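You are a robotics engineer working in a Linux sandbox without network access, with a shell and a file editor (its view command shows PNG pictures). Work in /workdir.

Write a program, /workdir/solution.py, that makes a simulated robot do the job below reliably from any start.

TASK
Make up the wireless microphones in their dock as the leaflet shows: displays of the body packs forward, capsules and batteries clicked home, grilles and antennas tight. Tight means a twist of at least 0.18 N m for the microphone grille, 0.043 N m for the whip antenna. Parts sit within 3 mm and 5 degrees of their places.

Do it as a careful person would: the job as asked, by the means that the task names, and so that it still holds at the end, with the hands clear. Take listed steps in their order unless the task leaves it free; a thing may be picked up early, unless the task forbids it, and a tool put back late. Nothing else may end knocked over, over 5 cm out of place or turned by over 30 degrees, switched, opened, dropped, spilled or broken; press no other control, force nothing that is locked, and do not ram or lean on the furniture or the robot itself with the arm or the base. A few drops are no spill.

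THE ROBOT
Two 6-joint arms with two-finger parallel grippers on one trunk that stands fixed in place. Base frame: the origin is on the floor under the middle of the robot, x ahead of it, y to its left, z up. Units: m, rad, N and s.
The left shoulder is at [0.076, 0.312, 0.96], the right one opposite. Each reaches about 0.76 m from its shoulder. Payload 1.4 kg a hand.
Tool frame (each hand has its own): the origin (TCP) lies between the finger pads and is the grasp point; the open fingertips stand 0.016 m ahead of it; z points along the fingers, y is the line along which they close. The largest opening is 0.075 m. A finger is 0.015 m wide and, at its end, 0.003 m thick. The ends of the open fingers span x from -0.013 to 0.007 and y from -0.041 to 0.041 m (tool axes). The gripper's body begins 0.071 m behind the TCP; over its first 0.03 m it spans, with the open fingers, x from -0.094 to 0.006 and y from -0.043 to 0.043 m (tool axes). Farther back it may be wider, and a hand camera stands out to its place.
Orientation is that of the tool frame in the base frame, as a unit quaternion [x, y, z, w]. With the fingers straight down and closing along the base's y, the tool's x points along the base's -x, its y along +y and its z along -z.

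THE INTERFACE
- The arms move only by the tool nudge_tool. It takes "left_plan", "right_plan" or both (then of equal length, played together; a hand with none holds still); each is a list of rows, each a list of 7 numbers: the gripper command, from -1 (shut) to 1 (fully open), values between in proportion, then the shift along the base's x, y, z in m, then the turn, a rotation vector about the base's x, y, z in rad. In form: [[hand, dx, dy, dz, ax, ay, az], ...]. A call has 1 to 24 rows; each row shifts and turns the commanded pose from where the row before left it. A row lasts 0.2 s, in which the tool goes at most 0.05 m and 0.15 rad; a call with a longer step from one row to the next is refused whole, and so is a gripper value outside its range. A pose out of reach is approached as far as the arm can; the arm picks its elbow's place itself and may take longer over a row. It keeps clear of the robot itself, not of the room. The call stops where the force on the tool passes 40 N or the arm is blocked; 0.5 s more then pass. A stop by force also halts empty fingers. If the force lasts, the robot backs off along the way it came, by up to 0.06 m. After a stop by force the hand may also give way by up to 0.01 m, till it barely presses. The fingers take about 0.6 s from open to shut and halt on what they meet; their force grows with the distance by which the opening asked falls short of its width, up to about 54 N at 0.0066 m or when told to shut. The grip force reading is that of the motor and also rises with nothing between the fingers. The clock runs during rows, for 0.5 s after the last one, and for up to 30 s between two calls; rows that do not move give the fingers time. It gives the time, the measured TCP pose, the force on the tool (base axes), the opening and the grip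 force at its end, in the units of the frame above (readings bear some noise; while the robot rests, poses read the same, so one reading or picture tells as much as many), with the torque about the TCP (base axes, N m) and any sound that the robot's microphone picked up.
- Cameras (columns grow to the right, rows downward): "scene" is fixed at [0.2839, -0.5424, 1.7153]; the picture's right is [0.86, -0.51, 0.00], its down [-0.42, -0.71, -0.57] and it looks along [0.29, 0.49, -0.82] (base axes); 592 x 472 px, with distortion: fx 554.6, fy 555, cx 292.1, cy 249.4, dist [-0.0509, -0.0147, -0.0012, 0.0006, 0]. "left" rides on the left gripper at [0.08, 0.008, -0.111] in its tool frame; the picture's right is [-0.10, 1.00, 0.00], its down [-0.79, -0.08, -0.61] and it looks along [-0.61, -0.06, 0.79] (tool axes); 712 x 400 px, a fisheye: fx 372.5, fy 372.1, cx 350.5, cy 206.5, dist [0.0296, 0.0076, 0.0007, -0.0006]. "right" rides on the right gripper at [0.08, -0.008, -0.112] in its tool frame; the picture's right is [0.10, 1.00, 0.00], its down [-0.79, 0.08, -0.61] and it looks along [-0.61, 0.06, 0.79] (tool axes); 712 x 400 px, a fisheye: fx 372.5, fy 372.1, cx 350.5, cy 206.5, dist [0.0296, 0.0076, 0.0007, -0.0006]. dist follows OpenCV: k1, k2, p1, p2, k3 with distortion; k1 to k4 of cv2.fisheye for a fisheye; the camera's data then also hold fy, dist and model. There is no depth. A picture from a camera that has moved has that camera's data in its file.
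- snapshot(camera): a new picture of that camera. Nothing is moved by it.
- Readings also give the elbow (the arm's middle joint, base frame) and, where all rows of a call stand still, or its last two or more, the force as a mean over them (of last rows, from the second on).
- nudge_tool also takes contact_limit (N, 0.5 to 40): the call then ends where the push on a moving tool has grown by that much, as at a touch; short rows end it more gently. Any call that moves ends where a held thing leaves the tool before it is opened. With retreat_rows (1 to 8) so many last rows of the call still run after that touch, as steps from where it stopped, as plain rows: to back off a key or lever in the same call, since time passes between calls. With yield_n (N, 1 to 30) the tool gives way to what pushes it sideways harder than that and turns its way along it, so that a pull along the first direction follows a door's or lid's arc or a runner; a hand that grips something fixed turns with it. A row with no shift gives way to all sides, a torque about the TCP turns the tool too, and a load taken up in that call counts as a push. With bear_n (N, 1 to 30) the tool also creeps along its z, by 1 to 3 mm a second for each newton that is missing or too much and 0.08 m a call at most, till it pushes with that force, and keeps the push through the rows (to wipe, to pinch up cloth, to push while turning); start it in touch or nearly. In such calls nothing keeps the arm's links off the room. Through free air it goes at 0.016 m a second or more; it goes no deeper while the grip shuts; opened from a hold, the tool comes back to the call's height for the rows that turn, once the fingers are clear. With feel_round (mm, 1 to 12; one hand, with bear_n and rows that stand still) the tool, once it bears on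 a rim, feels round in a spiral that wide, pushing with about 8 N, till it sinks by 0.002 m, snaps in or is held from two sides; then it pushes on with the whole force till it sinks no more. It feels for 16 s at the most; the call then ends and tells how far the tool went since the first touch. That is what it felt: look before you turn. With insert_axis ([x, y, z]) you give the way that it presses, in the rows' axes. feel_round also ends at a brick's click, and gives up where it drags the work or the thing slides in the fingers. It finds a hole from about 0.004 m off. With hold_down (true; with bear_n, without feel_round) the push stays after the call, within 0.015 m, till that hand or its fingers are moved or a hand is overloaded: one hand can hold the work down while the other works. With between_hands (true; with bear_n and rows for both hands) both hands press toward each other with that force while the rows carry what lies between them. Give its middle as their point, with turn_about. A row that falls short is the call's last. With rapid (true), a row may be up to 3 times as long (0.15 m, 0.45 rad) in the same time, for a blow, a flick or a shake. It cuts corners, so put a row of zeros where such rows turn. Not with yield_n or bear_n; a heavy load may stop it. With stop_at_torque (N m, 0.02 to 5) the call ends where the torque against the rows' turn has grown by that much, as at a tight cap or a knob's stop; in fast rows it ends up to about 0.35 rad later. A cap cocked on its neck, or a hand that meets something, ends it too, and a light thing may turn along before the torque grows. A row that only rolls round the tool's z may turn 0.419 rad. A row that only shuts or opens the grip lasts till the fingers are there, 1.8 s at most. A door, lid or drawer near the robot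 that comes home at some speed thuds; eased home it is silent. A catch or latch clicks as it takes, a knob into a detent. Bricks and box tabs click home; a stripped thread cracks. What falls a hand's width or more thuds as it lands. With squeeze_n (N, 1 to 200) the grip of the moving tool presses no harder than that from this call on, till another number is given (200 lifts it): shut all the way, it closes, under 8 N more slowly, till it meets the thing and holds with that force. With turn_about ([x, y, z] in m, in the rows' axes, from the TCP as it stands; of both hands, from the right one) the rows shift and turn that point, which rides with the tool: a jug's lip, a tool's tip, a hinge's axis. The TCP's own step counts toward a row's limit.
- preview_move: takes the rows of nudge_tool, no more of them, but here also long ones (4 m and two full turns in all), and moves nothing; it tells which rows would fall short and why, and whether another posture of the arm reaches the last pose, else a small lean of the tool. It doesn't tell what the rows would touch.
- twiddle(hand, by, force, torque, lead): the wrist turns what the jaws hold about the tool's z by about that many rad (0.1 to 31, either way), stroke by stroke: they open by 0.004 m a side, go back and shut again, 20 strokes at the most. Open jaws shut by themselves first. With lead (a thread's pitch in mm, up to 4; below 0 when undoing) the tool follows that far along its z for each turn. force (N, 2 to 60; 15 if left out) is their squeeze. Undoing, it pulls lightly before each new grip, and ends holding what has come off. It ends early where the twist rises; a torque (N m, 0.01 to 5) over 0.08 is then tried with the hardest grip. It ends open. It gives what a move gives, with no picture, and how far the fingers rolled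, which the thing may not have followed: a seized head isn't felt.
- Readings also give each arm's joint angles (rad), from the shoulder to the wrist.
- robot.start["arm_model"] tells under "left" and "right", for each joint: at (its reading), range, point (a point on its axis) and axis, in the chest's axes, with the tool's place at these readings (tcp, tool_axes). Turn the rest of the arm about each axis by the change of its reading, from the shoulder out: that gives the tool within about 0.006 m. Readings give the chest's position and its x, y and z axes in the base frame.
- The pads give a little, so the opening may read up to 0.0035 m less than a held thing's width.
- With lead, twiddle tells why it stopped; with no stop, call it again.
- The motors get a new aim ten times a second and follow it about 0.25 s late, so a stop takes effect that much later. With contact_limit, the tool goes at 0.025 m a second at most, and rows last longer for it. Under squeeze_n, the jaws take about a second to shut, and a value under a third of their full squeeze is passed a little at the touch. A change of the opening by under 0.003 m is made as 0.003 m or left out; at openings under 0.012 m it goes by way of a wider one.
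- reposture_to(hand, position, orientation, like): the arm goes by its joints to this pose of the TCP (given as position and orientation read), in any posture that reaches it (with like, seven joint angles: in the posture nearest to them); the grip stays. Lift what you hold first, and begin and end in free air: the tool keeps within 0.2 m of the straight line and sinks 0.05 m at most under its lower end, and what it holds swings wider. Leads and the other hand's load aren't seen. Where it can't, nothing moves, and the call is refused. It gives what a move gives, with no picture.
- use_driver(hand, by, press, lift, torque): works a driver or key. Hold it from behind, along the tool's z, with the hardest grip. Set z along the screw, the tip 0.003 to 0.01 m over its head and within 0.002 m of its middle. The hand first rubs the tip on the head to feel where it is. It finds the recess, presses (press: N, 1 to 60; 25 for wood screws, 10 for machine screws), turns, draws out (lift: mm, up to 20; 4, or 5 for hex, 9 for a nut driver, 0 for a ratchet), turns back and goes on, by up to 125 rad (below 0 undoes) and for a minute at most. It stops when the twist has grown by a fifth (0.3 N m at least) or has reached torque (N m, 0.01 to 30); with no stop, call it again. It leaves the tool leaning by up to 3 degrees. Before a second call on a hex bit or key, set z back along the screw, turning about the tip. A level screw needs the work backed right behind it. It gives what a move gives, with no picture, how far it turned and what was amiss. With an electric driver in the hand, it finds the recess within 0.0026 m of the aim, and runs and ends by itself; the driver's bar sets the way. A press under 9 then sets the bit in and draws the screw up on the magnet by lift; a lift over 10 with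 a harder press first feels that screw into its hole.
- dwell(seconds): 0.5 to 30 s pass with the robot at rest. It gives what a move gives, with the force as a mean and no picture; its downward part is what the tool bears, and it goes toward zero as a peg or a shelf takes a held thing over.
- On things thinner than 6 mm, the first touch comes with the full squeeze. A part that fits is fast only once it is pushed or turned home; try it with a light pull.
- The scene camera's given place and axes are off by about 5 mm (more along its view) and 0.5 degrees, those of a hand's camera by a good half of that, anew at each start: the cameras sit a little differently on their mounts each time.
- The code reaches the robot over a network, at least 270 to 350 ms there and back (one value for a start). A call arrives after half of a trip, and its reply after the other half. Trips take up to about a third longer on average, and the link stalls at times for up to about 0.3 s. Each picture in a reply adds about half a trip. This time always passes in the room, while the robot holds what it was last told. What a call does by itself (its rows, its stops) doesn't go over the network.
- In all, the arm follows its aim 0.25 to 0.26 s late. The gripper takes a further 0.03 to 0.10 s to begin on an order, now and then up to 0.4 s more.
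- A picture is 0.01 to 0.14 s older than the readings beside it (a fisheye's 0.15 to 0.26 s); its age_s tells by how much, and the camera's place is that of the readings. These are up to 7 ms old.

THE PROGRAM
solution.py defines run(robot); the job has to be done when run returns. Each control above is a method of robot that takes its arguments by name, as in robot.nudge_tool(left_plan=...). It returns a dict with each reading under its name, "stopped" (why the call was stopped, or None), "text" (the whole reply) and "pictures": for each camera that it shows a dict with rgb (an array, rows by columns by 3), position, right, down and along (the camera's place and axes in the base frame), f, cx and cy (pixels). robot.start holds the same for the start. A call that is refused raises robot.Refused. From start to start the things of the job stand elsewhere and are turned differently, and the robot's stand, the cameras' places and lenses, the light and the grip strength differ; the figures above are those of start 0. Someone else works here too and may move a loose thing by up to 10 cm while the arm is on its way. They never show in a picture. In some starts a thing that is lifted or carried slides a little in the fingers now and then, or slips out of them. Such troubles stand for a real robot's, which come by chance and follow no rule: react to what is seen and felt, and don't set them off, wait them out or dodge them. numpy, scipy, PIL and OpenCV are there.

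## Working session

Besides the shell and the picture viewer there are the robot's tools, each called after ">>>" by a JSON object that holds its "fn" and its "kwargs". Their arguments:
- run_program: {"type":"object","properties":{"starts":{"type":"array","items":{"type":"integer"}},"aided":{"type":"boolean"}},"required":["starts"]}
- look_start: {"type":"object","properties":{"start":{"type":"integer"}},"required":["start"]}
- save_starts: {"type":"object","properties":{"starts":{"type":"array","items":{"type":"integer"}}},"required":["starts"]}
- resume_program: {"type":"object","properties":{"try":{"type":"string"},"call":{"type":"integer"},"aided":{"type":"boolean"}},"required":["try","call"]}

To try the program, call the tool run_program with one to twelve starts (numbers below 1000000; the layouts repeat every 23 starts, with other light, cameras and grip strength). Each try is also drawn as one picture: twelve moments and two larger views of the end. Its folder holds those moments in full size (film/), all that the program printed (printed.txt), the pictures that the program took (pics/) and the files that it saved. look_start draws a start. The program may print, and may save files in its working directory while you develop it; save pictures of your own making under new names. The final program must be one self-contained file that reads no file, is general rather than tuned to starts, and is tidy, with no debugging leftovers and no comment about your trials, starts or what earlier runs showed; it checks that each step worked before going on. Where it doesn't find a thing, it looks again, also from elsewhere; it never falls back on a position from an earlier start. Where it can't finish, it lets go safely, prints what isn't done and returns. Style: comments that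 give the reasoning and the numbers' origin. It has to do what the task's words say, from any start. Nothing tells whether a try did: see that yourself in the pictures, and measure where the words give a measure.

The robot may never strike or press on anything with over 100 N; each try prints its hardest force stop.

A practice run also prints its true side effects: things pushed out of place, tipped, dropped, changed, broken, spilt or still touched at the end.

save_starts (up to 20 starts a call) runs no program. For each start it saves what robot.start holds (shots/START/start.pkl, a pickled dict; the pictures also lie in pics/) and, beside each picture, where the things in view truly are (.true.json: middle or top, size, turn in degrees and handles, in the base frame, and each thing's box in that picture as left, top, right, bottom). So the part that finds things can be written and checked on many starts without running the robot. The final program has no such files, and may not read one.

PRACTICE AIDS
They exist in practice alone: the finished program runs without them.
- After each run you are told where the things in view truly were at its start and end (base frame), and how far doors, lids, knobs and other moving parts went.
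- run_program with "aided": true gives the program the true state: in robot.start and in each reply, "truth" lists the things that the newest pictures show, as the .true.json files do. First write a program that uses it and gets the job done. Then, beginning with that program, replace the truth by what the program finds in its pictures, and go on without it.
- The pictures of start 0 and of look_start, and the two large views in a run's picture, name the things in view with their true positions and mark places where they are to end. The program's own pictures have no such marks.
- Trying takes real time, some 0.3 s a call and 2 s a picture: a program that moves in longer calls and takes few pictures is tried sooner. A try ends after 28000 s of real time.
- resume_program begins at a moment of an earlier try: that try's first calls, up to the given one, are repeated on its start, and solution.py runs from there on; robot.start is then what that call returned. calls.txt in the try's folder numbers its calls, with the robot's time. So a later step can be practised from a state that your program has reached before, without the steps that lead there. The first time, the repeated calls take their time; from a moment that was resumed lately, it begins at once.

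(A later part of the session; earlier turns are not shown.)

```bash
cd /workdir && cat dev/dry.py && cat dev/dryall.sh && cat dev/log.py && cat dev/ed.py
```

```text
# kinematic dry run of the whole job from a surveyed state: python3 dev/dry.py [-v] [-fP] layouts...
import os; os.environ['OPENBLAS_NUM_THREADS']='1'
from fnd import *
import traceback
STARTS={n%23:n for n in (23,24,25,26,27,28,30,31,32,33,34,50,52,58,59,60,61,62,64,65,66,67,68,40)}
class DryRobot:
    class Refused(Exception): pass
    def __init__(s,start): s.start,s.n,s.t,s.truth,s.looks=start,0,0.,None,0
def surveyed(L):
    """A job whose world is the replayed survey of layout L."""
    p=f'/workdir/dev/cache/{L}.pkl'
    if not os.path.exists(p):
        if L==17: w=World(Fake(17)); w.bare=pickle.load(open('/workdir/dev/cache/16.pkl','rb'))[3]
        else: w=replay(STARTS[L])
        things_from_truth(w,w.robot.truth) if w.lost else None
        for t in w.all(ANTENNA): t.parent or t.rest_on(w.all(HOLDER)[0],inverse(w.all(HOLDER)[0].T)@t.T,RESTING)
        st=dict(w.robot.start); st.pop('truth',None)
        pickle.dump((st,w.estimate.x,w.estimate.cov,w.bare,[(t.name,t.T,t.parent is not None) for t in w.things],[(a.base.T,) for a in w.arms]),open(p,'wb'))
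    st,x,cov,bare,things,_=pickle.load(open(p,'rb')); job=Job(DryRobot(st)); w=job.world; w.bare=bare
    n=next(i for i in range(len(x)) if i==np.r_[np.arange(len(x))[w.arms[1].play]].max())+1
    w.estimate.x[:n]=x[:n]
    for name,T,on in sorted(things,key=lambda t:t[2]):
        t=next(t for t in w.lost if t.name==name); w.lost.remove(t); w.things.append(t); t.grain=0
        H=w.all(HOLDER)[0] if on else None
        t.rest_on(H,inverse(H.T)@T if on else T,RESTING)
    for a in w.arms: a.set_read(tool_at(a.side,a.home)); a.q=a.goal=a.command=a.home; a.aim=a.read
    w.all(DOCK)[0].seat=job.dock; job.dock.done=True
    return job,w
def seat_it(w,seat,thing):
    thing.seat=seat; thing.rest_on(seat.below.part,seat.home,seat.fit.play); seat.done=True
S=type('S',(),dict(w=None,p=0,rng=None,log=[],hidden={},v=False))
def note(*a,**k):
    s=' '.join(map(str,a))
    if S.v: print(s) if not s.startswith(('   stroke sq','   hop','   set in','   lowered','   seen','   result','CHECK')) else 0
    elif not s.startswith((' ','==','CHECK')) and s not in S.log: S.log.append(s)
def d_look(w,arm=None):
    w.robot.t+=1.5; w.robot.n+=1; w.robot.looks+=1
    view=w.view=View(arm.lens if arm else w.robot.start['pictures']['scene'],(arm.camera if arm else w.scene).T)
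    for t,T in list(S.hidden.items()):
        if view.shows(view.project(T[:3,3])) and arm:
            del S.hidden[t]
            if t in w.lost: w.lost.remove(t); w.things.append(t)
            t.rest_on(None,T,RESTING)
    return {t:(50,.9) for t in w.things if w.in_view(view,t)}
def d_play(a,rows,**o): a.robot.t+=.2*len(rows)+.9*(len(rows)//24+1); a.robot.n+=len(rows)//24+1
def put(a,q): a.q=a.goal=np.array(q); a.read=tool_at(a.side,a.q)
def d_follow(a,path,speed=1.,push=None,free=True,rest=0):
    P=np.vstack([a.q,path]); d_play(a,a.rows(path,speed,push)); w=S.w
    if free:
        fine=np.vstack([np.linspace(p,q,int(abs(q-p).max()/.03)+2) for p,q in zip(P,P[1:])])
        r=np.concatenate([w.room(a,fine[k:k+100],a.width) for k in range(0,len(fine),100)])
        if r.min()<min(-.002,r[0]-.001): 
            q=fine[r.argmin()][None]; who=max([None]+w.things,key=lambda t:w.room(a,q,a.width,instead={t:None})[0])
            note('HIT %s %.0f at %d/%d in %s'%(who and who.name,r.min()*1e3,r.argmin(),len(r),'<'.join('%s'%f.name for f in traceback.extract_stack()[-2:-6:-1])))
    put(a,path[-1])
    if a.load and len(P)>1 and abs(P[-1]-P[0]).max()>.3 and S.rng.random()<S.p and not a.load.seat:
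        t=a.load; c=w.places(t); T=c[S.rng.integers(len(c))]; S.hidden[t]=T; a.width=0; note('(slip %s)'%t.name)
    elif free and S.rng.random()<S.p/30: note('(held back)'); raise Trouble('injected')
def d_trim(a,change): d_play(a,[0,0]); put(a,a.q+change)
def d_open(a,width): a.grip=float(np.clip(2*width/WIDEST-1,-1,1)); a.width=min(width,WIDEST); d_play(a,[0]*3); a.torque=np.zeros(3); a.partner.torque=np.zeros(3)
def d_shut(a,sq): a.grip=-1.; a.width=a.width if a.load else 0; d_play(a,[0]*6)
def d_grip(h,a,t,width,sq):
    a.shut(sq); a.width=width-.002; a.torque=np.array([0,0,.05+.1*(sq>20)]); a.partner.torque=np.array([0,0,-.2-.01*sq])
def d_press(h,a,tool,point): a.robot.t+=15; put(a,a.joints(tool)); return True
def stub():
    G['print']=note; G['checkpoint']=lambda *a:0
    World.look=d_look; Arm.follow,Arm.trim,Arm.open_to,Arm.shut,Arm.play_rows=d_follow,d_trim,d_open,d_shut,d_play
    Hands.grip=d_grip; Fitter.press=d_press
if __name__=='__main__':
    stub(); S.v='-v' in sys.argv; S.p=next((float(a[2:]) for a in sys.argv if a.startswith('-f')),0)
    first=next((int(a[2:]) for a in sys.argv if a.startswith('-s')),0)
    for L in (int(a) for a in sys.argv[1:] if a[0]!='-'):
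        job,w=surveyed(L); S.w,S.log,S.hidden,S.rng=w,[],{},np.random.default_rng(L+int(S.p*1000)); t0=time.process_time()
        for seat in job.seats[1:first]: seat_it(w,seat,min(job.loose(seat),key=lambda t:np.linalg.norm(t.middle-seat.at(0)[:3,3])))
        try: job.work()
        except Exception: S.log.append('CRASH '+traceback.format_exc()[-700:])
        print('L%d cpu %.0f t %.0f looks %d:'%(L,time.process_time()-t0,w.robot.t,w.robot.looks),' | '.join(S.log),flush=True)
#!/bin/sh
cd /workdir; O=""; L=""; for a in "$@"; do case $a in -*) O="$O $a";; *) L="$L $a";; esac; done; L=${L:-$(seq 0 22)}
echo $L | tr ' ' '\n' | xargs -P2 -I{} python3 dev/dry.py $O {} 2>&1 | grep -v "^   register\|^[0-9]" | cut -c1-${W:-500} | sort -V
# python3 dev/log.py RUN : headlines and troubles of a run, repeated ones once
import sys,glob,re
for run in sys.argv[1:]:
    seen={}; out=''; n=0; extra=''
    for l in open(sorted(glob.glob(f'/workdir/runs/{run}*/dbg.txt'))[-1]):
        l=l.rstrip(); m=re.search(r'\[(\d+)\]',l[:22]); n=int(m[1]) if m else n
        if l.startswith('=='):
            m=re.match(r'== (.*?)  t=(\d+)',l); head=m[1].replace('CH','').replace(' ','')[:5]
            out+=' %s@%s'%(head,m[2]) if head not in out[-14:] else '+'
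        elif 'short by' in l: extra=' {%s}'%re.search(r'row \d+: (.*?)[;(]',l)[1][-22:]
        elif 'heard' in l and 'snap' not in l and 'click' not in l: out+=' <%d %s>'%(n,re.search(r'heard: (\w+)',l)[1])
        elif l and not l.startswith((' ','CHECK')):
            k=re.sub(r'\(hand on.*|; the comm.*|stopped in row \d+ \(\w+ hand\): ','',l.split(': ',1)[-1] if not l.startswith('not') else l).replace('the ','')[:60]+extra; extra=''
            if k in seen: out+=' #%d[%d]'%(seen[k],n)
            else: seen[k]=len(seen); out+='\n  #%d[%d] %s;'%(seen[k],n,k)
    print(run,out)
def edit(p,*pairs):
    p=p if p.startswith('/') else '/workdir/'+p
    s=open(p).read()
    for a,b in pairs:
        assert s.count(a)==1,(s.count(a),a)
        s=s.replace(a,b)
    open(p,'w').write(s)
def between(p,a,b,new):
    p=p if p.startswith('/') else '/workdir/'+p
    s=open(p).read(); i=s.index(a); j=s.index(b,i) if b else len(s)
    open(p,'w').write(s[:i]+new+s[j:])
```

```bash
cd /workdir && export OPENBLAS_NUM_THREADS=1 && dev/build.sh dev/full.py && python3 - <<'E'
import sys; sys.path.insert(0,'dev')
from ed import *
edit('dev/t26.py',("(X[:,F,:3,:3]@Q[:,k:k+3,None])[...,0]+X[:,F,:3,3]","(X[:,F][...,:3,:3]@Q[:,k:k+3,None])[...,0]+X[:,F][...,:3,3]"),("X[N,F[c],:3,:3]","X[N,F[c]][:,:3,:3]"))
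E
time python3 dev/t26.py
```

```text
boundary pct [-18.6  -9.6  -5.6  -1.2   0.5   2.8   8.5  13.8  41.4] free<-3mm 13
0 0 [  1   2   0  -4   6 252  78] 11 rms 18.9
1 1 [-42   0   3 -22  -2 191  35] 37 rms 8.1
2 1 [ -7  -1 239  -3   0 263  50] 258 rms 4.4
3 2 [ 7 18 -5 -7 -1 71 32] 52 rms 3.2
4 3 [-73   0   0   0   0  -8  33] 903 rms 5.4
5 4 [ -41   -1 -153  -49    1 -155   31] 223 rms 2.9
6 4 [-88 -45 -85 -89  48 -86   0] 105 rms 3.5
7 4 [ -9 -42 -86  -6  36 -90   0] 42 rms 1.9
8 4 [-100   -6  -66  -12    4  -88    0] 86 rms 2.7
9 7 [  90    7 -102   89    3 -143    1] 55 rms 6.5
10 7 [  -3   10 -112   94   -5 -120    1] 69 rms 4.2
11 5 [  7   5  15   6  19 -61   0] 237 rms 5.3
12 5 [ -9   1  16 -53  22 -50   0] 257 rms 3.6
13 5 [-94  24 -53   4  27 -66   1] 543 rms 3.8
real	0m12.219s
user	0m10.913s
sys	0m1.238s
```

```bash
cd /workdir && grep -n "PALM\|FINGER\|HAND_COLOUR" src/b_shapes.py | head -20; sed -n '/^HAND_COLOUR/,$p' src/b_shapes.py | head -60; sed -n '/^class Shape/,/^def /p' src/b_shapes.py | head -70; cat dev/x15.py | head -50
```

```text
171:HAND_COLOUR = (38, 38, 38)
179:    slide = brick((-94, 5), (0, sign * 25), (-72, -60), HAND_COLOUR, trust=0)
180:    return Shape('finger', [Solid(tip + kink, HAND_COLOUR), Solid(kink + root, HAND_COLOUR, trust=0), slide])
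183:FINGERS = [finger(-1), finger(1)]
184:PALM = Shape('palm', [brick((-94, 6), (-45, 45), (-101, -60), HAND_COLOUR, trust=0)])
185:FINGER_SKINS = [skin(f.solids, lambda p: 4 * MM + 0.14 * np.linalg.norm(p)) for f in FINGERS]
186:PALM_SKIN = skin(PALM.solids, lambda p: 18 * MM)
HAND_COLOUR = (38, 38, 38)


def finger(sign):
    def section(z, back, inner, outer):
        return [(x, sign * y, z) for x in (6.5, back) for y in (inner, outer)]
    tip, kink = section(16.5, -3.5, 0, 2.5), section(-8, -22.5, 1, 8)
    root = section(-49, -54, 4.4, 25) + section(-60, -62, 4.8, 25)
    slide = brick((-94, 5), (0, sign * 25), (-72, -60), HAND_COLOUR, trust=0)
    return Shape('finger', [Solid(tip + kink, HAND_COLOUR), Solid(kink + root, HAND_COLOUR, trust=0), slide])


FINGERS = [finger(-1), finger(1)]
PALM = Shape('palm', [brick((-94, 6), (-45, 45), (-101, -60), HAND_COLOUR, trust=0)])
FINGER_SKINS = [skin(f.solids, lambda p: 4 * MM + 0.14 * np.linalg.norm(p)) for f in FINGERS]
PALM_SKIN = skin(PALM.solids, lambda p: 18 * MM)


def lying(height_mm, rise=0.0, spin=0.0):
    """A part on its side with its top along x and its axis so high at its foot."""
    return shift(0, 0, height_mm * MM) @ rot_y(np.pi / 2 - rise) @ rot_z(spin)


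def upside_down(shape):
    return shift(0, 0, shape.size[2]) @ rot_x(np.pi)


# How each part may safely be put down (the handle's taper lifts its top a little), and how else it may
# come to lie when it falls.
UPRIGHT = np.eye(4)
RESTS = {HANDLE: [lying(15, 2 / 135)], CAPSULE: [lying(10), UPRIGHT], ANTENNA: [lying(6.4)],
         BATTERY: [lying(7, 0, np.pi / 2)]}
FALLEN_PACK = [lying(12, 0, np.pi / 2), lying(15.7, 0, -np.pi / 2), lying(32), lying(32, 0, np.pi)]
FALLS = {CAPSULE: [upside_down(CAPSULE)], GRILLE: [lying(17, 0.2)], BLACK_PACK: FALLEN_PACK, BEIGE_PACK: FALLEN_PACK,
         BATTERY: [UPRIGHT, upside_down(BATTERY), lying(18.1)]}
ROUND = (HANDLE, RED_RING, BLUE_RING, CAPSULE, GRILLE, ANTENNA)
ANTENNA_HOLES = shift(np.array([-62, -22, 22, 62]) * MM, 0, 4 * MM)  # in the holder, whichever way round it is


def same_pose(shape, A, B, within):
    """Whether two poses of a shape are about the same, but for its symmetry."""
    across = angle_between(A[:3, 0], B[:3, 0])
    across = 0 if shape in ROUND else min(across, np.pi - across) if shape in (BATTERY, HOLDER) else across
    return (np.linalg.norm(place(A, shape.centre) - place(B, shape.centre)) < within
            and max(across, angle_between(A[:3, 2], B[:3, 2])) < 25 * DEG)


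def resting(shape, rest, xy, heading):
    """The pose of a part that rests in this way with its middle over a point of the table."""
    middle, xy = place(rest, shape.centre), np.asarray(xy)
    return shift(xy[..., 0], xy[..., 1], TABLE_Z) @ rot_z(heading) @ shift(-middle[0], -middle[1], 0) @ rest
class Shape:
    """A `mottled` shape shows many other colours besides those of its solids."""

    def __init__(self, name, solids, mottled=False):
        self.name, self.solids, self.mottled = name, solids, mottled
        low = np.min([s.centre - s.half for s in solids], 0)
        high = np.max([s.centre + s.half for s in solids], 0)
        self.centre, self.size = (low + high) / 2, high - low
        self.radius = max(np.linalg.norm(s.centre - self.centre) + s.radius for s in solids)
        self.skin = skin(solids, lambda p: max(6 * MM, self.radius / 8))

    def distance(self, points):
        return np.min([s.distance(points) for s in self.solids if not s.flat], 0)


# Sizes and colours are measured from close pictures of the parts. Each part's frame has its origin in
# the middle of its foot and z up its length, as it stands when assembled.
TABLE_Z = 0.742
TABLE_COLOUR = np.array([130.0, 165.0, 139.0])
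GOLD, HOLE, BLACK = (165, 140, 58), (42, 43, 45), (38, 39, 36)
SOCKETS, POCKETS, DOCK_TOP = ((-122, 8), (-46, 8)), ((30, 8), (112, 8)), 46

# The label strip lies along the dock's -y side; its coloured squares tell the channels apart. The lit
# walls of the holes blur their rims, so these count for little.
DOCK = Shape('dock', [block(161.8, 49.6, 10, 0, DOCK_TOP, (166, 171, 175), creases=True),
                      patch((-152, 152), (-45.3, -21.5), DOCK_TOP, (75, 75, 77))]
             + [spot(16, DOCK_TOP, HOLE, at=at, trust=0.2) for at in SOCKETS]
             + [patch((x - 33.5, x + 33.5), (y - 12.5, y + 16.4), DOCK_TOP, HOLE, trust=0.2) for x, y in POCKETS]
             + [patch((x + 9.2, x + 21.5), (-40.5, -26.3), DOCK_TOP + 0.1, colour)
                for x, colour in ((-122, (195, 72, 67)), (-46, (70, 118, 195)), (112, (212, 197, 169)))])
HOLDER = Shape('holder', [block(84.3, 28.2, 4, 0, 15.7, (208, 208, 203), creases=True)], mottled=True)
HANDLE = Shape('handle', [lathe([(14.3, 0), (14.9, 0.6), (17.1, 135)], (70, 73, 73)),
                          lathe([(12.5, 135), (12.5, 154), (11, 156)], (155, 160, 155)), tube(4.6, 156, 163, GOLD)])
RED_RING = Shape('red ring', [tube(17.7, 0, 11.8, (205, 75, 62)), spot(13.5, 11.8, (90, 80, 62), trust=0.5, vague=True)])
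BLUE_RING = Shape('blue ring', [tube(17.7, 0, 11.8, (68, 118, 200)), spot(13.5, 11.8, (58, 85, 95), trust=0.5, vague=True)])
CAPSULE = Shape('capsule', [lathe([(9.6, 0), (10.3, 0.7), (10.3, 7.8)], (50, 53, 49)),
                            lathe([(10.2, 7.8), (10.2, 24.3), (8.9, 26)], GOLD), spot(8.4, 26, (125, 130, 110), trust=0.5, vague=True)])
GRILLE = Shape('grille', [lathe([(17.5, 13), (20.6, 17), (23, 23), (23.6, 31), (23.1, 39), (21, 46), (15.3, 52), (4, 56)],
                                (62, 65, 69), rounding=(7, 16)), tube(17.3, 0, 13, (82, 102, 87), trust=0.3, vague=True)])
ANTENNA = Shape('antenna', [lathe([(6.55, 8), (6.55, 35), (2.7, 44)], BLACK, tapered=True),
                            tube(2, 44, 84, BLACK, vague=True), tube(2.8, 84, 90, BLACK, vague=True),
                            tube(6.4, 0, 8, (140, 155, 148), trust=0.4, vague=True)])
BATTERY = Shape('battery', [block(18.1, 7.1, 2, 0, 48.4, (215, 215, 211)), block(18.1, 7.1, 2, 48.4, 61.6, (230, 108, 70))])


def body_pack(name, colour):
def run(robot):
    spy = Spy(robot); w = World(spy); L, R = w.arms; rng = np.random.default_rng(int(abs(robot.start['left_position'][0]) * 1e4))
    for a in w.arms: a.follow([a.home]); a.open_to(0.05)
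    def rows_to(a, T, n):
        q = joints_for(a.side, T); Ts = [a.aim] + [tool_at(a.side, a.command + (q - a.command) * k / n) for k in range(1, n + 1)]
        return [[a.grip, *gap(b, c)] for c, b in zip(Ts, Ts[1:])]
    def sample(a, c):
        while True:
            p = c + rng.normal(size=3) * 0.06; h = np.arctan2(*(p - BASE[a.side])[1::-1]) + rng.uniform(-1, 1)
            T = shift(p) @ leaning(h, rng.uniform(0, 115) * DEG) @ rot_z(rng.uniform(-1.7, 1.7) * (rng.random() < .4))
            if joint_room(joints_for(a.side, T)) > .1: return T
            c = c + rng.normal(size=3) * .003
    def room(a, T, Tp):
        q = joints_for(a.side, T)
        return w.room(a, q, .05, partner=(joints_for(a.partner.side, Tp), .05)), joint_room(q)
    out, t0 = [], time.time()
    while time.time() - t0 < 600:
        a = w.arms[rng.integers(2)]; b = a.partner; trunk = rng.random() < .12
        c = np.array([rng.uniform(.35, .62), rng.uniform(-.2, .2), rng.uniform(.88, 1.05)])
        if trunk: c = np.array([rng.uniform(.12, .25), rng.uniform(0, .5) * (1 if a is L else -1), rng.uniform(.8, 1.0)])
        Tb = b.aim if trunk else sample(b, c); T = sample(a, c); d = unit(rng.normal(size=3) + (np.array([1., 0, .5]) if trunk else unit(BASE[a.side] - c)))
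        s = np.arange(0, .2, .01); r, j = room(a, shift(s[:, None] * d) @ T, Tb)
        clear = np.nonzero(r > .029)[0]
        if not len(clear) or r[0] > 0 or clear[0] + 2 >= len(s) or j[:clear[0] + 3].min() < .05: continue
        far = s[clear[0] + 2]; S = shift(far * d) @ T; n = 12; still = [[0.333] + [0.] * 6] * 4
        plans = {b.side + '_plan': rows_to(b, Tb, 4) + still + still[:1] * n, a.side + '_plan': still + rows_to(a, S, 4) + [[a.grip, *(-d * far / n), 0, 0, 0]] * n}
        try: text = robot.preview_move(**plans)['text']
        except robot.Refused as e: text = 'REFUSED %s' % e
        out.append((a.side, S, -d * far / n, Tb, trunk, text))
        if 0: builtins.print(text[:500])
    pickle.dump(out, open('pv.pkl', 'wb')); builtins.print(len(out))
```

```bash
cd /workdir && export OPENBLAS_NUM_THREADS=1 && cat > dev/t27.py <<'E'
from offline import *
G=load(); globals().update(G); import builtins,re; print=builtins.print
D=[x for f in sorted(glob.glob('runs/04[45]_*/pv.pkl')) for x in pickle.load(open(f,'rb'))]
rows=[]
for side,S,d,Tb,trunk,t in D:
    other='left' if side=='right' else 'right'
    m=re.search(r'(\w+) hand would fall short.*?\(row (\d+): (.*?); short by ([\d.]+) m and ([\d.]+)',t)
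    if not m or m[1]!=side or int(m[2])<=8 or ('body' in m[3])!=trunk: continue
    p=d*(int(m[2])-8)-unit(d)*float(m[4]); rows.append((side,joints_for(side,shift(p)@S),joints_for(other,Tb),trunk))
w=World(Fake(17)); arms={a.side:a for a in w.arms}
def balls(self,q):
    shoulder, elbow, pitch, wrist, tool = self.frames(q, True); cam=self.mount[:3,3]
    parts=[(tool,cam-0.010*self.mount[:3,2],.024)]+[(tool,(x,cam[1],-.112),.012) for x in (.02,.04,.06)]+[(tool,(-.044,0,z),.034) for z in (-.115,-.15)]
    parts+=[(wrist,(x,0,0),.036) for x in (0,-.036,-.073)]+[(pitch,(0,0,.037),.036),(pitch,(0,0,0),.052)]
    parts+=[(elbow,(-.045*(1-z/.26),0,z),.045) for z in np.linspace(0,FOREARM,8)[:-1]]+[(shoulder,(0,0,z),.065) for z in np.linspace(0,UPPER_ARM,5)[:-1]]
    return np.array([place(f,p) for f,p,r in parts]),np.array([r for f,p,r in parts])
out=[]
for side,q,qp,trunk in rows:
    a=arms[side]; b=a.partner; o=np.array([0,.025,0]); hand=np.vstack([FINGER_SKINS[0]-o,FINGER_SKINS[1]+o,PALM_SKIN])
    c,r=balls(a,q); c2,r2=balls(b,qp); pts=np.vstack([place(tool_at(side,q),hand),c]); thick=np.r_[np.clip(0.06*np.linalg.norm(hand,axis=1)-0.001,0,0.005),r]
    if trunk:
        d=TRUNK.distance(pts[:-4])-thick[:-4]; out.append((1,d.min(),max(d.argmin()-len(hand),-1),-2)); continue
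    d1=np.linalg.norm(pts[:,None]-c2,axis=-1)-r2-thick[:,None]; d2=np.min([s.distance(place(inverse(T),pts)) for s,T in b.bodies(qp,.05,True)],0)-thick
    i,j=np.unravel_index(d1.argmin(),d1.shape)
    out.append((0,d1.min(),max(i-len(hand),-1),j) if d1.min()<d2.min() else (0,d2.min(),max(d2.argmin()-len(hand),-1),-1))
out=np.array(out); P=[0,1,5,25,50,75,95,99,100]
for tr in (0,1):
    o=out[out[:,0]==tr]; print('trunk' if tr else 'arm',len(o),np.percentile(o[:,1],P)*1e3)
    for k in range(-1,24):
        m=(o[:,2]==k)|(o[:,3]==k)
        if m.sum()>2: print('  part',k,m.sum(),np.percentile(o[m,1],[0,10,50,90,100])*1e3)
E
python3 dev/t27.py
```

```text
arm 1522 [-47.3 -32.9 -25.4 -15.5  -8.3  -2.3   3.5   9.4  39.2]
  part -1 1241 [-47.3 -23.   -8.1   1.5  39.1]
  part 0 147 [-35.9 -24.9 -12.9  -5.6  15. ]
  part 1 3 [-9.5 -8.5 -4.6 -0.1  1. ]
  part 2 11 [-30.6 -11.4  -6.    0.4   0.8]
  part 3 9 [-21.  -20.5 -10.   -2.2  -0.3]
  part 4 132 [-47.3 -33.  -23.7  -8.2   6.5]
  part 5 50 [-26.3 -11.7  -4.3  -0.7   0.1]
  part 6 114 [-20.2 -11.5  -4.9   2.3  32.8]
  part 7 113 [-27.6 -15.3  -6.9   0.6   6.8]
  part 8 543 [-27.1 -15.5  -5.6   2.   39.2]
  part 9 14 [-15.9  -9.6  -3.7   3.6   5.4]
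  part 10 192 [-16.   -9.3  -1.7   4.2   9.3]
  part 12 5 [15.  22.1 33.  39.2 39.2]
  part 14 5 [-19.6 -16.3   0.5  25.2  36.9]
  part 15 14 [-24.1 -21.1 -11.8  -5.5   5.5]
  part 16 30 [-21.5 -20.2  -9.4  -2.4   9.9]
  part 17 20 [-20.9 -13.2  -5.    2.    8.4]
  part 21 3 [ 6.9 10.2 23.8 23.8 23.8]
trunk 293 [-47.9 -46.9 -44.6 -18.9  -7.4   5.5  40.3  52.4  54.1]
  part -1 197 [-28.4 -24.2  -5.8  31.7  54.1]
  part 0 90 [-47.9 -46.  -12.5  14.5  41.6]
```

```bash
cd /workdir && export OPENBLAS_NUM_THREADS=1 && cat > dev/t28.py <<'E'
exec(open('dev/t27.py').read().split('out=[]')[0])
from scipy.optimize import least_squares
S=[]
for side,q,qp,trunk in rows:
    if not trunk: continue
    a=arms[side]; o=np.array([0,.025,0]); hand=np.vstack([FINGER_SKINS[0]-o,FINGER_SKINS[1]+o,PALM_SKIN])
    c,r=balls(a,q); S.append((np.vstack([place(tool_at(side,q),hand),c[:11]]),np.r_[np.zeros(len(hand)),r[:11]]))
P=np.array([s[0] for s in S]); R=S[0][1]; P[...,1]=abs(P[...,1])
def box(lo,hi):
    d=np.maximum(np.array(lo)-P,P-np.array(hi)); return np.linalg.norm(np.maximum(d,0),axis=-1)+np.minimum(d.max(-1),0)-R
def f(x,full=False):
    ds=np.array([box((-.08,-1,x[0]),(x[1],x[2],x[3])),box((-.08,-1,0),(x[4],x[5],x[6])),box((x[7],x[8],.9),(x[9],x[10],x[11]))])
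    return ds if full else ds.min((0,2))
best=None
rng=np.random.default_rng(0)
for k in range(12):
    x0=np.array([.85,.16,.47,.92,.09,.09,1.5,0,.25,.11,.35,1.03])+rng.normal(size=12)*.03*(k>0)
    r=least_squares(f,x0,loss='cauchy',f_scale=.004)
    if best is None or r.cost<best.cost: best=r
print(np.rint(best.x*1e3),np.percentile(f(best.x),[0,1,5,25,50,75,95,99,100])*1e3)
ds=f(best.x,True); print(np.bincount(ds.min(2).argmin(0)))
for i in np.argsort(-f(best.x))[:14]:
    k=ds[:,i].min(0).argmin(); print(np.rint(P[i,k]*1e3),R[k],round(f(best.x)[i]*1e3),ds[:,i].min(1).argmin())
E
python3 dev/t28.py
```

```text
[ 894.  183.  457.  894.  -31.  139. 1466.   59.  260.  101.  338. 1011.] [-32.4 -23.3 -16.3  -3.2   0.1   1.1  14.8  26.1  30.6]
[207   3  83]
[215. 233. 865.] 0.012 31 0
[182. 211. 841.] 0.024 28 0
[212. 102. 867.] 0.012 27 0
[209. 106. 888.] 0.0 26 0
[200. 490. 942.] 0.036 24 0
[ 71. 213. 964.] 0.024 23 2
[180. 226. 849.] 0.024 20 0
[  42.  279. 1052.] 0.024 20 2
[145. 298. 957.] 0.024 20 2
[143. 285. 959.] 0.024 18 2
[181. 431. 852.] 0.024 18 0
[143. 289. 950.] 0.024 18 2
[ 116.  348. 1009.] 0.0 17 2
[141. 313. 966.] 0.024 16 2
```

```bash
cd /workdir && for r in 75 76 78; do f=$(ls -d runs/043_start$r)/dbg.txt; echo "--- $r"; grep -n -m1 -B12 "no place" $f | cut -c1-170 | grep -v "register"; done; cat dev/offline.py | head -70
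```

```text
--- 75
576-   look 344 [1339] right 0.6s poor:handle 82/0.50, red ring 38/0.26 
577-CH2 blue ring: the CH2 blue ring did not go in
578-   look 345 [1341] right 0.6s poor:handle 84/0.56, red ring 38/0.21 
579-   look 346 [1344] right 0.1s  
580-   look 347 [1345] right 0.1s  
581-== CH2 blue ring  t=1802
582-   [1346] surprise [25.7  7.4  1.7 -7.3 -2.   7.8] [-9.  13.4 -3.7] q [ 62.2  65.  161.4 -44.4  -4.2   1.4] F [-2.3 -2.1  0.7]
583-CH2 blue ring: the right arm did not get where it was sent
584-   look 348 [1347] right 0.5s poor:handle 55/0.49 
585-   look 349 [1349] right 0.1s  
586-   look 350 [1350] right 0.1s  
587-   look 351 [1351] right 0.1s  
588:no place to put the blue ring down
--- 76
438-   look 225 [1081] right 0.3s poor:blue ring 45/0.33, capsule 99/0.35 
439-   look 226 [1083] right 0.2s poor:grille 101/0.50 
440-   look 227 [1085] right 0.2s poor:grille 91/0.52 
441-== CH2 grille  t=2040
442-   [1086] surprise [ 31.6 -74.2  -3.1 104.1 -40.1 149.8] [-2.  19.4 24.6] q [  45.9   97.6  159.9 -121.5 -106.7  -24.4] F [-1.9 -1.3  0.6]
443-CH2 grille: the right arm did not get where it was sent
445-   look 228 [1087] right 0.6s poor:handle 65/0.41, blue ring 69/0.37, capsule 85/0.11, grille 43/0.39 
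446-   look 229 [1089] right 0.1s poor:grille 88/0.56 
447-   look 230 [1091] right 0.1s poor:grille 88/0.56 
448-   look 231 [1092] right 0.2s poor:grille 87/0.54 
449:no place to put the grille down
--- 78
562-   look 300 [1120] right 0.7s poor:red ring 28/0.55, leaflet 33/0.56, handle 68/0.45 
563-   look 301 [1122] left 0.7s poor:battery 42/0.57, blue ring 16/0.06 
564-   look 302 [1123] right 0.6s poor:red ring 26/0.46 
565-   hop [ 1.7 -1. ] lined up [ 0.2 -1.2  4.8  0.5 -8.1  0.2] black (663 -33 836 y-79 t1)
566-   set in [-1.8 -2.2 -4.  -4.2  5.8 -1.1] black (661 -34 828 y-78 t1)
567-   lowered 0 [  8.8   5.9  41.   26.6 -76.6   4.1] black (667 -25 839 y-78 t6)
568-   look 303 [1128] right 0.7s poor:red ring 27/0.55, leaflet 33/0.58, handle 67/0.47 
569-CH3 black pack: the CH3 black pack did not go in
570-   look 304 [1131] right 0.7s poor:red ring 27/0.55, handle 67/0.46 
571-   look 305 [1133] right 0.1s  
572-   look 306 [1134] right 0.1s  
573-== CH3 black pack  t=2091
574:CH3 black pack: no place to put the black pack down
# offline world from a saved start
import sys,pickle,json,glob
sys.path[:0]=['dev']
def load(*extra):
    G={}
    src=''.join(open(f).read() for f in sorted(glob.glob('/workdir/src/[a-y]_*.py'))+['/workdir/dev/dbg.py',*extra])
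    open('/tmp/all.py','w').write(src); exec(compile(src,'/tmp/all.py','exec'),G); G['World'].look=G['_look']; return G
def read_log(d):
    f=open(d+'/log.pkl','rb'); out=[]
    while True:
        try: out.append(pickle.load(f))
        except (EOFError,pickle.UnpicklingError): return out[0],out[1:]
class Tape:
    """Plays a run's replies back, whatever is asked."""
    class Refused(Exception): pass
    def __init__(s,run,at=0):
        s.d=sorted(glob.glob(f'/workdir/runs/{run}*'))[-1]; s.start,log=read_log(s.d); s.log=[e for e in log if e[0]>at]
    def __getattr__(s,name):
        def call(**kw):
            if not s.log: raise SystemExit('tape ended')
            n,nm,k,r,look=s.log.pop(0)
            if nm!=name: raise SystemExit('tape diverged at %d'%n)
            return dict(r,pictures={k['camera']:pickle.load(open(f'{s.d}/ov/{look:03d}.pkl','rb'))['picture']} if nm=='snapshot' else {})
        return call
class Fake:
    class Refused(Exception): pass
    def __init__(s,n):
        s.start=pickle.load(open(f'/workdir/shots/{n}/start.pkl','rb'))
        s.truth=[t for c in ('scene','left','right') for t in json.load(open(f'/workdir/shots/{n}/pics/000_{c}.true.json'))['things']]
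```

```bash
cd /workdir && export OPENBLAS_NUM_THREADS=1 && python3 dev/t24.py 043_start78 1122 1130 | cut -c1-200; python3 dev/ovs.py 043_start78 2 0.5 - 301 302 303 299 && ls runs/043_start78/film | head -3
```

```text
1122 look 301 left
1123 look 302 right
1124 r 2 g-1.00 w63.5 p [654. -34. 867.] q [  51.  111.  160. -127.  -34.   -4.] lead [ -2. -31.  11.  -8.  -3.   4.] F [ 3.  2. -4.]   
1125 r 2 g-1.00 w63.5 p [653. -35. 857.] q [  51.  112.  160. -126.  -34.   -3.] lead [ -3.  13.  12. -11.  -1.   2.] F [-2. -1.  5.]   
1126 r 6 g-1.00 w63.5 p [656. -26. 865.] q [  52.  118.  154. -135.  -34.   -5.] lead [ -3.  64. -14.   9.  -3.  18.] F [-13.  -6.  13.]   
1127 r 2 g-1.00 w63.5 p [658. -24. 869.] q [  52.  118.  153. -135.  -33.   -5.] lead [  4. -30.   8. -30.  -4.   2.] F [-1. -1. -1.]   
1128 look 303 right
1129 l 24 g0.21 w45.8 p [ 295.  489. 1075.] q [ 69.  -6. 151. 125.  -4.   8.] lead [  4. -16.  -7.  13.   4.  -4.] F [-0. -2. -3.]   
1130 l 7 g0.21 w45.8 p [ 234.  479. 1056.] q [ 80. -20. 170. 129.   1.  -0.] lead [  5. -18.  10.   1.  -2.   9.] F [2. 2. 4.]   
00_0s.png
01_47s.png
02_117s.png
```

View /workdir/view/a.png

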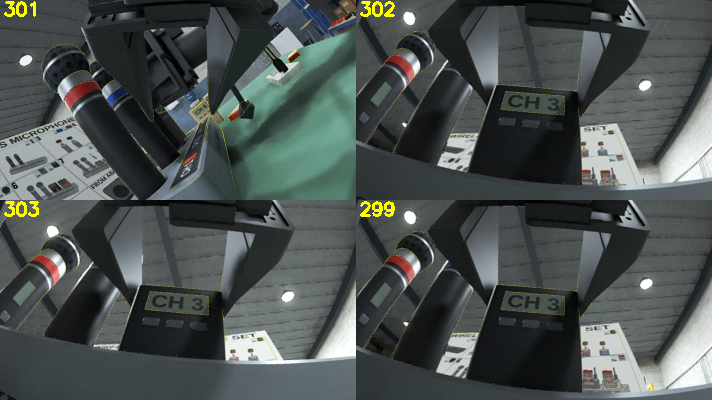

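```bash
cd /workdir && f=runs/043_start78/dbg.txt; awk '/== CH3 black pack/{c++} c==1' $f | grep -v "register\|   look" | head -24 | cut -c1-150; python3 dev/t24.py 043_start78 985 1030 | grep -v look | cut -c1-120 | head -24
```

```text
== CH3 black pack  t=1763
  legs [('right', 10, 10, 0.5, 1.7), ('right', 75, 3, 2.1, 1.8)]
  legs [('right', 75, 3, 1.0, 1.8)]
   hop [0. 0.] lined up [ 1.7  0.4  6.4  1.3 -4.9  6.2] black (665 -31 837 y-78 t0)
   set in [-1.   0.2 -5.2 -1.9  9.9  5.6] black (663 -32 826 y-78 t1)
   lowered 0 [ 13.2   2.   30.8  31.  -71.4 -16.9] black (667 -32 827 y-79 t6)
   hop [0. 0.] lined up [1.9 1.  5.9 3.4 2.8 4. ] black (665 -31 837 y-78 t0)
   set in [ 0.7 -0.  -4.6 -0.8  6.2 -0.2] black (664 -32 827 y-78 t0)
   lowered 0 [ 11.1   1.9  31.5  24.9 -83.3  -5.6] black (666 -32 828 y-78 t2)
   hop [1.1 0. ] lined up [ 1.4  0.   4.9 -0.9 -1.8  7.8] black (665 -32 836 y-78 t0)
   set in [-1.  -0.3 -4.9 -8.9 11.3  6. ] black (663 -33 826 y-78 t1)
   lowered 0 [  8.8   5.5  38.1  14.7 -65.9  -5. ] black (668 -25 836 y-78 t4)
   hop [-0.5  1. ] lined up [ 2.1  0.9  4.1  1.9 -6.1  3.9] black (665 -31 835 y-78 t1)
   set in [ 1.5 -0.1 -3.  -1.  -2.   1.2] black (664 -32 828 y-78 t1)
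   lowered 0 [ 10.7   7.4  41.2  23.9 -87.4  -0.1] black (669 -23 839 y-78 t6)
   hop [-0.6 -1. ] lined up [0.4 1.5 6.3 2.1 1.2 6.1] black (664 -31 837 y-78 t1)
   set in [-0.5  0.3 -4.6 -1.8  9.6  1.4] black (663 -32 827 y-78 t0)
   lowered 0 [  9.8   8.6  40.7  27.9 -77.    3. ] black (670 -25 838 y-78 t6)
   hop [0.6 1. ] lined up [ 1.4 -0.6  1.5 -3.5  7.3  0.4] black (665 -32 833 y-78 t0)
   set in [-0.2 -0.8 -4.3 -4.7 11.9  1.7] black (663 -32 827 y-78 t0)
   lowered 0 [  9.7   8.1  40.7  31.4 -74.5   1.7] black (669 -23 838 y-78 t5)
   hop [-1.1  0. ] lined up [ 0.8  1.6  4.1  2.9 -2.2  3.6] black (664 -30 836 y-78 t1)
   set in [-0.4 -0.1 -4.  -0.3  7.2 -2.5] black (663 -32 828 y-79 t0)
   lowered 0 [  9.8   8.   40.   21.7 -73.5  -0.6] black (670 -25 838 y-78 t5)
985 r 2 g-1.00 w63.5 p [655. -30. 872.] q [  51.  109.  159. -124.  -33.   -2.] lead [ -3. -27.  16. -23.  -0.   3.] F [
986 r 1 g-1.00 w63.5 p [655. -33. 869.] q [  50.  110.  160. -124.  -33.   -3.] lead [ -1.   9.  10. -32.  -6.  -6.] F [
987 r 1 g-1.00 w63.5 p [654. -32. 866.] q [  51.  110.  160. -124.  -33.   -3.] lead [  3.   6.  -5. -30. -14.  -5.] F [
990 r 2 g-1.00 w63.5 p [655. -30. 865.] q [  51.  112.  158. -124.  -33.   -3.] lead [  2.   6.  -7. -29. -11.  -7.] F [
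993 r 2 g-1.00 w63.5 p [655. -30. 865.] q [  51.  111.  158. -124.  -33.   -3.] lead [  5.   7.  -8. -29. -13.  -5.] F [
994 r 2 g-1.00 w63.5 p [655. -31. 858.] q [  51.  113.  158. -125.  -33.   -3.] lead [  5.   4.  -2. -22. -10.  -4.] F [
995 r 6 g-1.00 w63.5 p [658. -25. 865.] q [  52.  119.  152. -135.  -34.   -5.] lead [-2. 52.  2. 12. -6. 19.] F [-12.  
996 r 2 g-1.00 w63.5 p [659. -25. 869.] q [  52.  118.  152. -135.  -34.   -6.] lead [  4. -26.  -0. -27. -10.  -2.] F [
998 r 4 g-1.00 w63.5 p [655. -34. 866.] q [  51.  111.  160. -125.  -33.   -3.] lead [  1. -29.   7. -10.  -6.   5.] F [
1001 r 2 g-1.00 w63.5 p [656. -30. 869.] q [  51.  110.  158. -124.  -33.   -3.] lead [  7. -26.  -4. -23.  -9.   4.] F 
1002 r 2 g-1.00 w63.5 p [654. -30. 866.] q [  51.  110.  159. -124.  -33.   -3.] lead [  5. -24.   8. -26.  -6.   4.] F 
1003 r 2 g-1.00 w63.5 p [654. -29. 867.] q [  51.  110.  159. -124.  -33.   -2.] lead [  6. -25. -10. -26. -10.   0.] F 
1004 r 2 g-1.00 w63.5 p [655. -31. 868.] q [  51.  110.  159. -124.  -33.   -2.] lead [  2. -24.  -9. -26.  -8.   1.] F 
1005 r 2 g-1.00 w63.5 p [656. -32. 868.] q [  51.  110.  159. -124.  -33.   -2.] lead [  1. -24.  -9. -26. -10.   1.] F 
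1006 r 2 g-1.00 w63.5 p [655. -33. 856.] q [  51.  113.  158. -124.  -34.   -2.] lead [  1.   8.  -0. -19.  -5.   1.] F 
1007 r 6 g-1.00 w63.5 p [659. -27. 865.] q [  52.  118.  152. -134.  -34.   -4.] lead [-7. 58. -3.  3. -0. 11.] F [-12. 
1008 r 2 g-1.00 w63.5 p [660. -26. 870.] q [  52.  118.  152. -134.  -34.   -5.] lead [ -1. -29.   0. -20.  -2.  -3.] F 
1010 r 4 g-1.00 w63.5 p [653. -34. 865.] q [  51.  111.  160. -126.  -34.   -3.] lead [ -2. -31.   8.  -6.   2.   4.] F 
1013 r 2 g-1.00 w63.5 p [657. -32. 866.] q [  51.  112.  158. -125.  -33.   -3.] lead [ -2.   2.  -3. -14.  -4.  -0.] F 
1014 r 2 g-1.00 w63.5 p [657. -35. 862.] q [  50.  112.  158. -125.  -33.   -3.] lead [  2.  -1.  12. -15.  -9.  -0.] F 
1015 r 2 g-1.00 w63.5 p [656. -33. 865.] q [  50.  111.  158. -125.  -32.   -3.] lead [  9. -33.  10. -20. -12.   0.] F 
1016 r 2 g-1.00 w63.5 p [656. -32. 866.] q [  51.  111.  158. -125.  -33.   -3.] lead [  9. -31.  10. -20.  -9.   1.] F 
1017 r 2 g-1.00 w63.5 p [654. -29. 866.] q [  51.  111.  158. -125.  -33.   -3.] lead [  7. -30.   9. -18.  -9.  -0.] F 
1018 r 2 g-1.00 w63.5 p [657. -30. 872.] q [  51.  110.  158. -124.  -33.   -3.] lead [  1. -24.  -2. -21. -10.  -1.] F 
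```

```bash
cd /workdir && f=runs/043_start78/dbg.txt; awk '/== CH3 black pack/{c++} c==1' $f | grep -v "register" | sed -n '8,22p' | cut -c1-130; python3 dev/t24.py 043_start78 962 984 | cut -c1-130
```

```text
  legs [('right', 75, 3, 1.0, 1.8)]
   look 245 [937] right 0.1s  
   look 246 [940] right 0.1s  
   look 247 [946] right 0.1s  
   look 248 [948] right 0.5s poor:blue ring 11/0.25 
   look 249 [951] left 0.6s poor:blue ring 14/0.00 
   look 250 [954] left 0.6s poor:blue ring 14/0.00 
   look 251 [955] right 0.7s  
   hop [0. 0.] lined up [ 1.7  0.4  6.4  1.3 -4.9  6.2] black (665 -31 837 y-78 t0)
   set in [-1.   0.2 -5.2 -1.9  9.9  5.6] black (663 -32 826 y-78 t1)
   lowered 0 [ 13.2   2.   30.8  31.  -71.4 -16.9] black (667 -32 827 y-79 t6)
   look 252 [959] right 0.6s  
   look 253 [961] left 0.6s poor:blue ring 14/0.00 
   look 254 [962] right 0.6s  
   look 255 [966] left 0.6s poor:blue ring 15/0.00 
962 look 254 right
963 r 2 g-1.00 w63.5 p [655. -29. 868.] q [ 50. 101. 159. -98. -31.   2.] lead [  6.   3.  -6. -28. -10.  -2.] F [-4. -2.  1.]   
964 r 2 g-1.00 w63.5 p [656. -31. 868.] q [ 50. 101. 159. -98. -31.   2.] lead [  3.   5.  -7. -29. -13.  -4.] F [-3. -2. -0.]   
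965 r 2 g-1.00 w63.5 p [656. -32. 868.] q [ 50. 101. 159. -98. -32.   2.] lead [  2.   4.  -6. -30. -12.  -4.] F [-1. -0. -0.]   
966 look 255 left
967 look 256 right
968 r 2 g-1.00 w63.5 p [655. -30. 868.] q [ 50. 101. 159. -98. -32.   2.] lead [  4.   4.  -5. -30.  -6.  -4.] F [-4. -3.  1.]   
969 r 2 g-1.00 w63.5 p [655. -30. 868.] q [ 50. 101. 159. -98. -32.   2.] lead [  5.   4.  -5. -30.  -6.  -4.] F [-3. -3.  0.]   
970 r 2 g-1.00 w63.5 p [655. -29. 868.] q [ 50. 101. 159. -98. -31.   2.] lead [  7.   2.  -5. -28. -11.  -5.] F [-3. -2.  1.]   
971 r 2 g-1.00 w63.5 p [654. -30. 860.] q [ 50. 103. 159. -99. -32.   2.] lead [  6.   5.  -4. -20.  -7.  -3.] F [-6. -5.  3.]   
972 r 2 g-1.00 w63.5 p [654. -30. 860.] q [  51.  103.  159. -100.  -32.    2.] lead [  6.   8.  -4. -15.  -5.  -3.] F [-3. -2.  3
973 r 2 g-1.00 w63.5 p [654. -30. 858.] q [  51.  103.  159. -100.  -32.    2.] lead [  5.   6.  -2. -11.  -5.  -3.] F [-7. -4.  5
974 r 6 g-1.00 w63.7 p [658. -30. 856.] q [  51.  110.  157. -115.  -33.    0.] lead [  8.  35. -12.  40.  -5.  14.] F [-8. -5.  8
975 r 2 g-1.00 w63.5 p [659. -32. 861.] q [  50.  108.  157. -112.  -33.   -0.] lead [  9. -42.  17. -16.  -7.  -3.] F [ 4.  2. -5
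976 look 257 right
977 r 3 g-1.00 w63.5 p [655. -32. 868.] q [  51.  109.  160. -123.  -32.   -3.] lead [  8.  -2.  14. -28.  -6.  -4.] F [1. 1. 1.] 
978 look 258 left
979 look 259 right
980 r 2 g-1.00 w63.5 p [655. -31. 866.] q [  51.  110.  159. -123.  -32.   -3.] lead [  8.  -1.  -4. -27.  -9.  -4.] F [-4. -3.  2
981 r 2 g-1.00 w63.5 p [654. -31. 856.] q [  51.  112.  159. -123.  -32.   -3.] lead [  5.   2.  -0. -29.  -4.  -3.] F [-2. -2.  2
982 r 6 g-1.00 w63.5 p [658. -27. 862.] q [  52.  117.  154. -132.  -34.   -5.] lead [  1.  57.  -5. -11.  -0.  17.] F [-14.  -7. 
983 r 2 g-1.00 w63.5 p [657. -23. 864.] q [  52.  116.  153. -130.  -35.   -5.] lead [  1. -37.  19. -24.  -5.  -0.] F [ 4.  1. -2
984 look 260 right
```

```bash
cd /workdir && sed -n '/^def body_pack/,/^HAND_COLOUR/p' src/b_shapes.py; python3 dev/t24.py 043_start78 940 961 | grep -v look | cut -c1-130; python3 - <<'E'
import sys; sys.path.insert(0,'dev')
from offline import *
st,log=read_log('runs/043_start78')
for n,name,kw,r,look in log:
    if n in (937,946,948,951,955,959,961,967,976,984):
        print(n,[(t['name'][:6],t['centre'],t['foot_top_z'],t['yaw'],t['tilt']) for t in r['truth'] if t['name'][:5] in('black','charg')])
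E
```

```text
def body_pack(name, colour):
    """The display is on the -y face and the belt clip on the +y face."""
    return Shape(name, [block(32, 11.9, 4.3, 0, 81.1, colour), tube(2.8, 81.1, 88.3, GOLD, at=(22, 0)),
                        patch((-27, 9.4), (-7.2, 7.2), 81.1, np.multiply(colour, 0.4)),
                        brick((-21.3, 21.3), (-12, -11.9), (56.7, 74.2), (122, 138, 108), flat=True),
                        brick((-11.1, 11.1), (11.9, 15.7), (2, 68), (110, 132, 116), trust=0.5, vague=True)])


BLACK_PACK, BEIGE_PACK = body_pack('black pack', (50, 56, 52)), body_pack('beige pack', (192, 174, 128))

# The gripper, in the tool frame. A finger's y counts from its pad.
HAND_COLOUR = (38, 38, 38)
941 r 2 g1.00 w74.5 p [ 396. -557.  818.] q [ -38.   66.  250. -126.  -83.   24.] lead [ 1.  4. -1.  3. -5.  7.] F [-2.  1.  2.]  
942 r 1 g1.00 w74.5 p [ 397. -555.  817.] q [ -37.   66.  250. -124.  -83.   25.] lead [  6. -14.   5.  -0. -16.   9.] F [ 1. -1. 
943 r 1 g1.00 w74.5 p [ 396. -554.  818.] q [ -37.   65.  250. -124.  -83.   26.] lead [  8. -10.  14. -15. -16.   8.] F [ 0. -0. 
944 r 3 g-1.00 w63.5 p [ 395. -554.  819.] q [ -37.   65.  251. -125.  -84.   26.] lead [  7. -10.   8.  -3. -15.   6.] F [ 1. -0.
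945 r 5 g-1.00 w63.5 p [ 394. -552.  847.] q [ -37.   51.  253. -113.  -83.   26.] lead [  7. -18.  -2.  10. -10.   9.] F [ 1. -1.
947 r 17 g-1.00 w63.5 p [653. -28. 881.] q [ 50.  91. 153. -65. -28.   6.] lead [  2.   2.  -2. -19.  -1.  -5.] F [-7. -4.  1.]   
949 l 24 g0.21 w45.8 p [530. 173. 850.] q [-19.  49. 229. -74. -41.  80.] lead [-11.  -2.  18.  -6.   5.  -0.] F [-2.  0.  2.]   
950 l 7 g0.21 w45.8 p [549. 104. 845.] q [-31.  64. 217. -85. -44.  88.] lead [-8. 15. -6. -1.  8. -5.] F [-5.  2.  3.]   
952 r 2 g-1.00 w63.5 p [654. -33. 867.] q [ 49.  93. 152. -64. -28.   7.] lead [  1.   1.  -3. -17. -13.   7.] F [-5. -2.  1.]   
953 r 1 g-1.00 w63.5 p [656. -33. 871.] q [ 49.  93. 152. -65. -28.   7.] lead [ -1. -33.  15. -22. -13.   7.] F [ 3.  2. -4.]   
956 r 2 g-1.00 w63.5 p [654. -33. 859.] q [ 49.  95. 152. -66. -28.   8.] lead [ -3.   1.  16. -17.  -8.   1.] F [-3. -2.  0.]   
957 r 6 g-1.00 w63.7 p [661. -31. 858.] q [ 49. 100. 152. -79. -31.   8.] lead [ 3. 38. -6. 22.  6.  9.] F [-10.  -4.   7.]   
958 r 2 g-1.00 w63.5 p [661. -30. 872.] q [ 50.  97. 152. -77. -31.   8.] lead [  4. -28.  -2. -11.  -9.   3.] F [ 3.  1. -4.]   
960 r 8 g-1.00 w63.5 p [653. -32. 867.] q [ 50. 100. 160. -98. -31.   2.] lead [  7.   3.   9. -27. -13.  -5.] F [ 3.  1. -0.]   
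937 [('chargi', [0.646, -0.006, 0.765], [0.742, 0.788], -78.0, 0), ('black ', [0.402, -0.566, 0.787], [0.742, 0.831], -160.0, 0)]
946 [('chargi', [0.646, -0.006, 0.765], [0.742, 0.788], -78.0, 0), ('black ', [0.399, -0.564, 0.815], [0.77, 0.859], -160.0, 0)]
948 [('chargi', [0.646, -0.006, 0.765], [0.742, 0.788], -78.0, 0), ('black ', [0.664, -0.029, 0.849], [0.804, 0.894], -77.0, 1)]
951 [('chargi', [0.646, -0.006, 0.765], [0.742, 0.788], -78.0, 0), ('black ', [0.664, -0.029, 0.849], [0.804, 0.894], -77.0, 1)]
955 [('chargi', [0.646, -0.006, 0.765], [0.742, 0.788], -78.0, 0), ('black ', [0.665, -0.031, 0.837], [0.793, 0.882], -78.0, 0)]
959 [('chargi', [0.646, -0.006, 0.765], [0.742, 0.788], -78.0, 0), ('black ', [0.668, -0.032, 0.84], [0.793, 0.886], -79.0, 6)]
961 [('chargi', [0.646, -0.006, 0.765], [0.742, 0.788], -78.0, 0), ('black ', [0.663, -0.033, 0.835], [0.791, 0.88], -78.0, 0)]
967 [('chargi', [0.646, -0.006, 0.765], [0.742, 0.788], -78.0, 0), ('black ', [0.665, -0.032, 0.837], [0.792, 0.882], -78.0, 0)]
976 [('chargi', [0.646, -0.006, 0.765], [0.742, 0.788], -78.0, 0), ('black ', [0.666, -0.032, 0.831], [0.785, 0.876], -78.0, 3)]
984 [('chargi', [0.646, -0.006, 0.765], [0.742, 0.788], -78.0, 0), ('black ', [0.668, -0.025, 0.834], [0.789, 0.88], -78.0, 4)]
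```

```bash
cd /workdir && export OPENBLAS_NUM_THREADS=1 && python3 dev/ovs.py 043_start78 2 0.5 - 247 251 252 253
```

```text
(no output)
```

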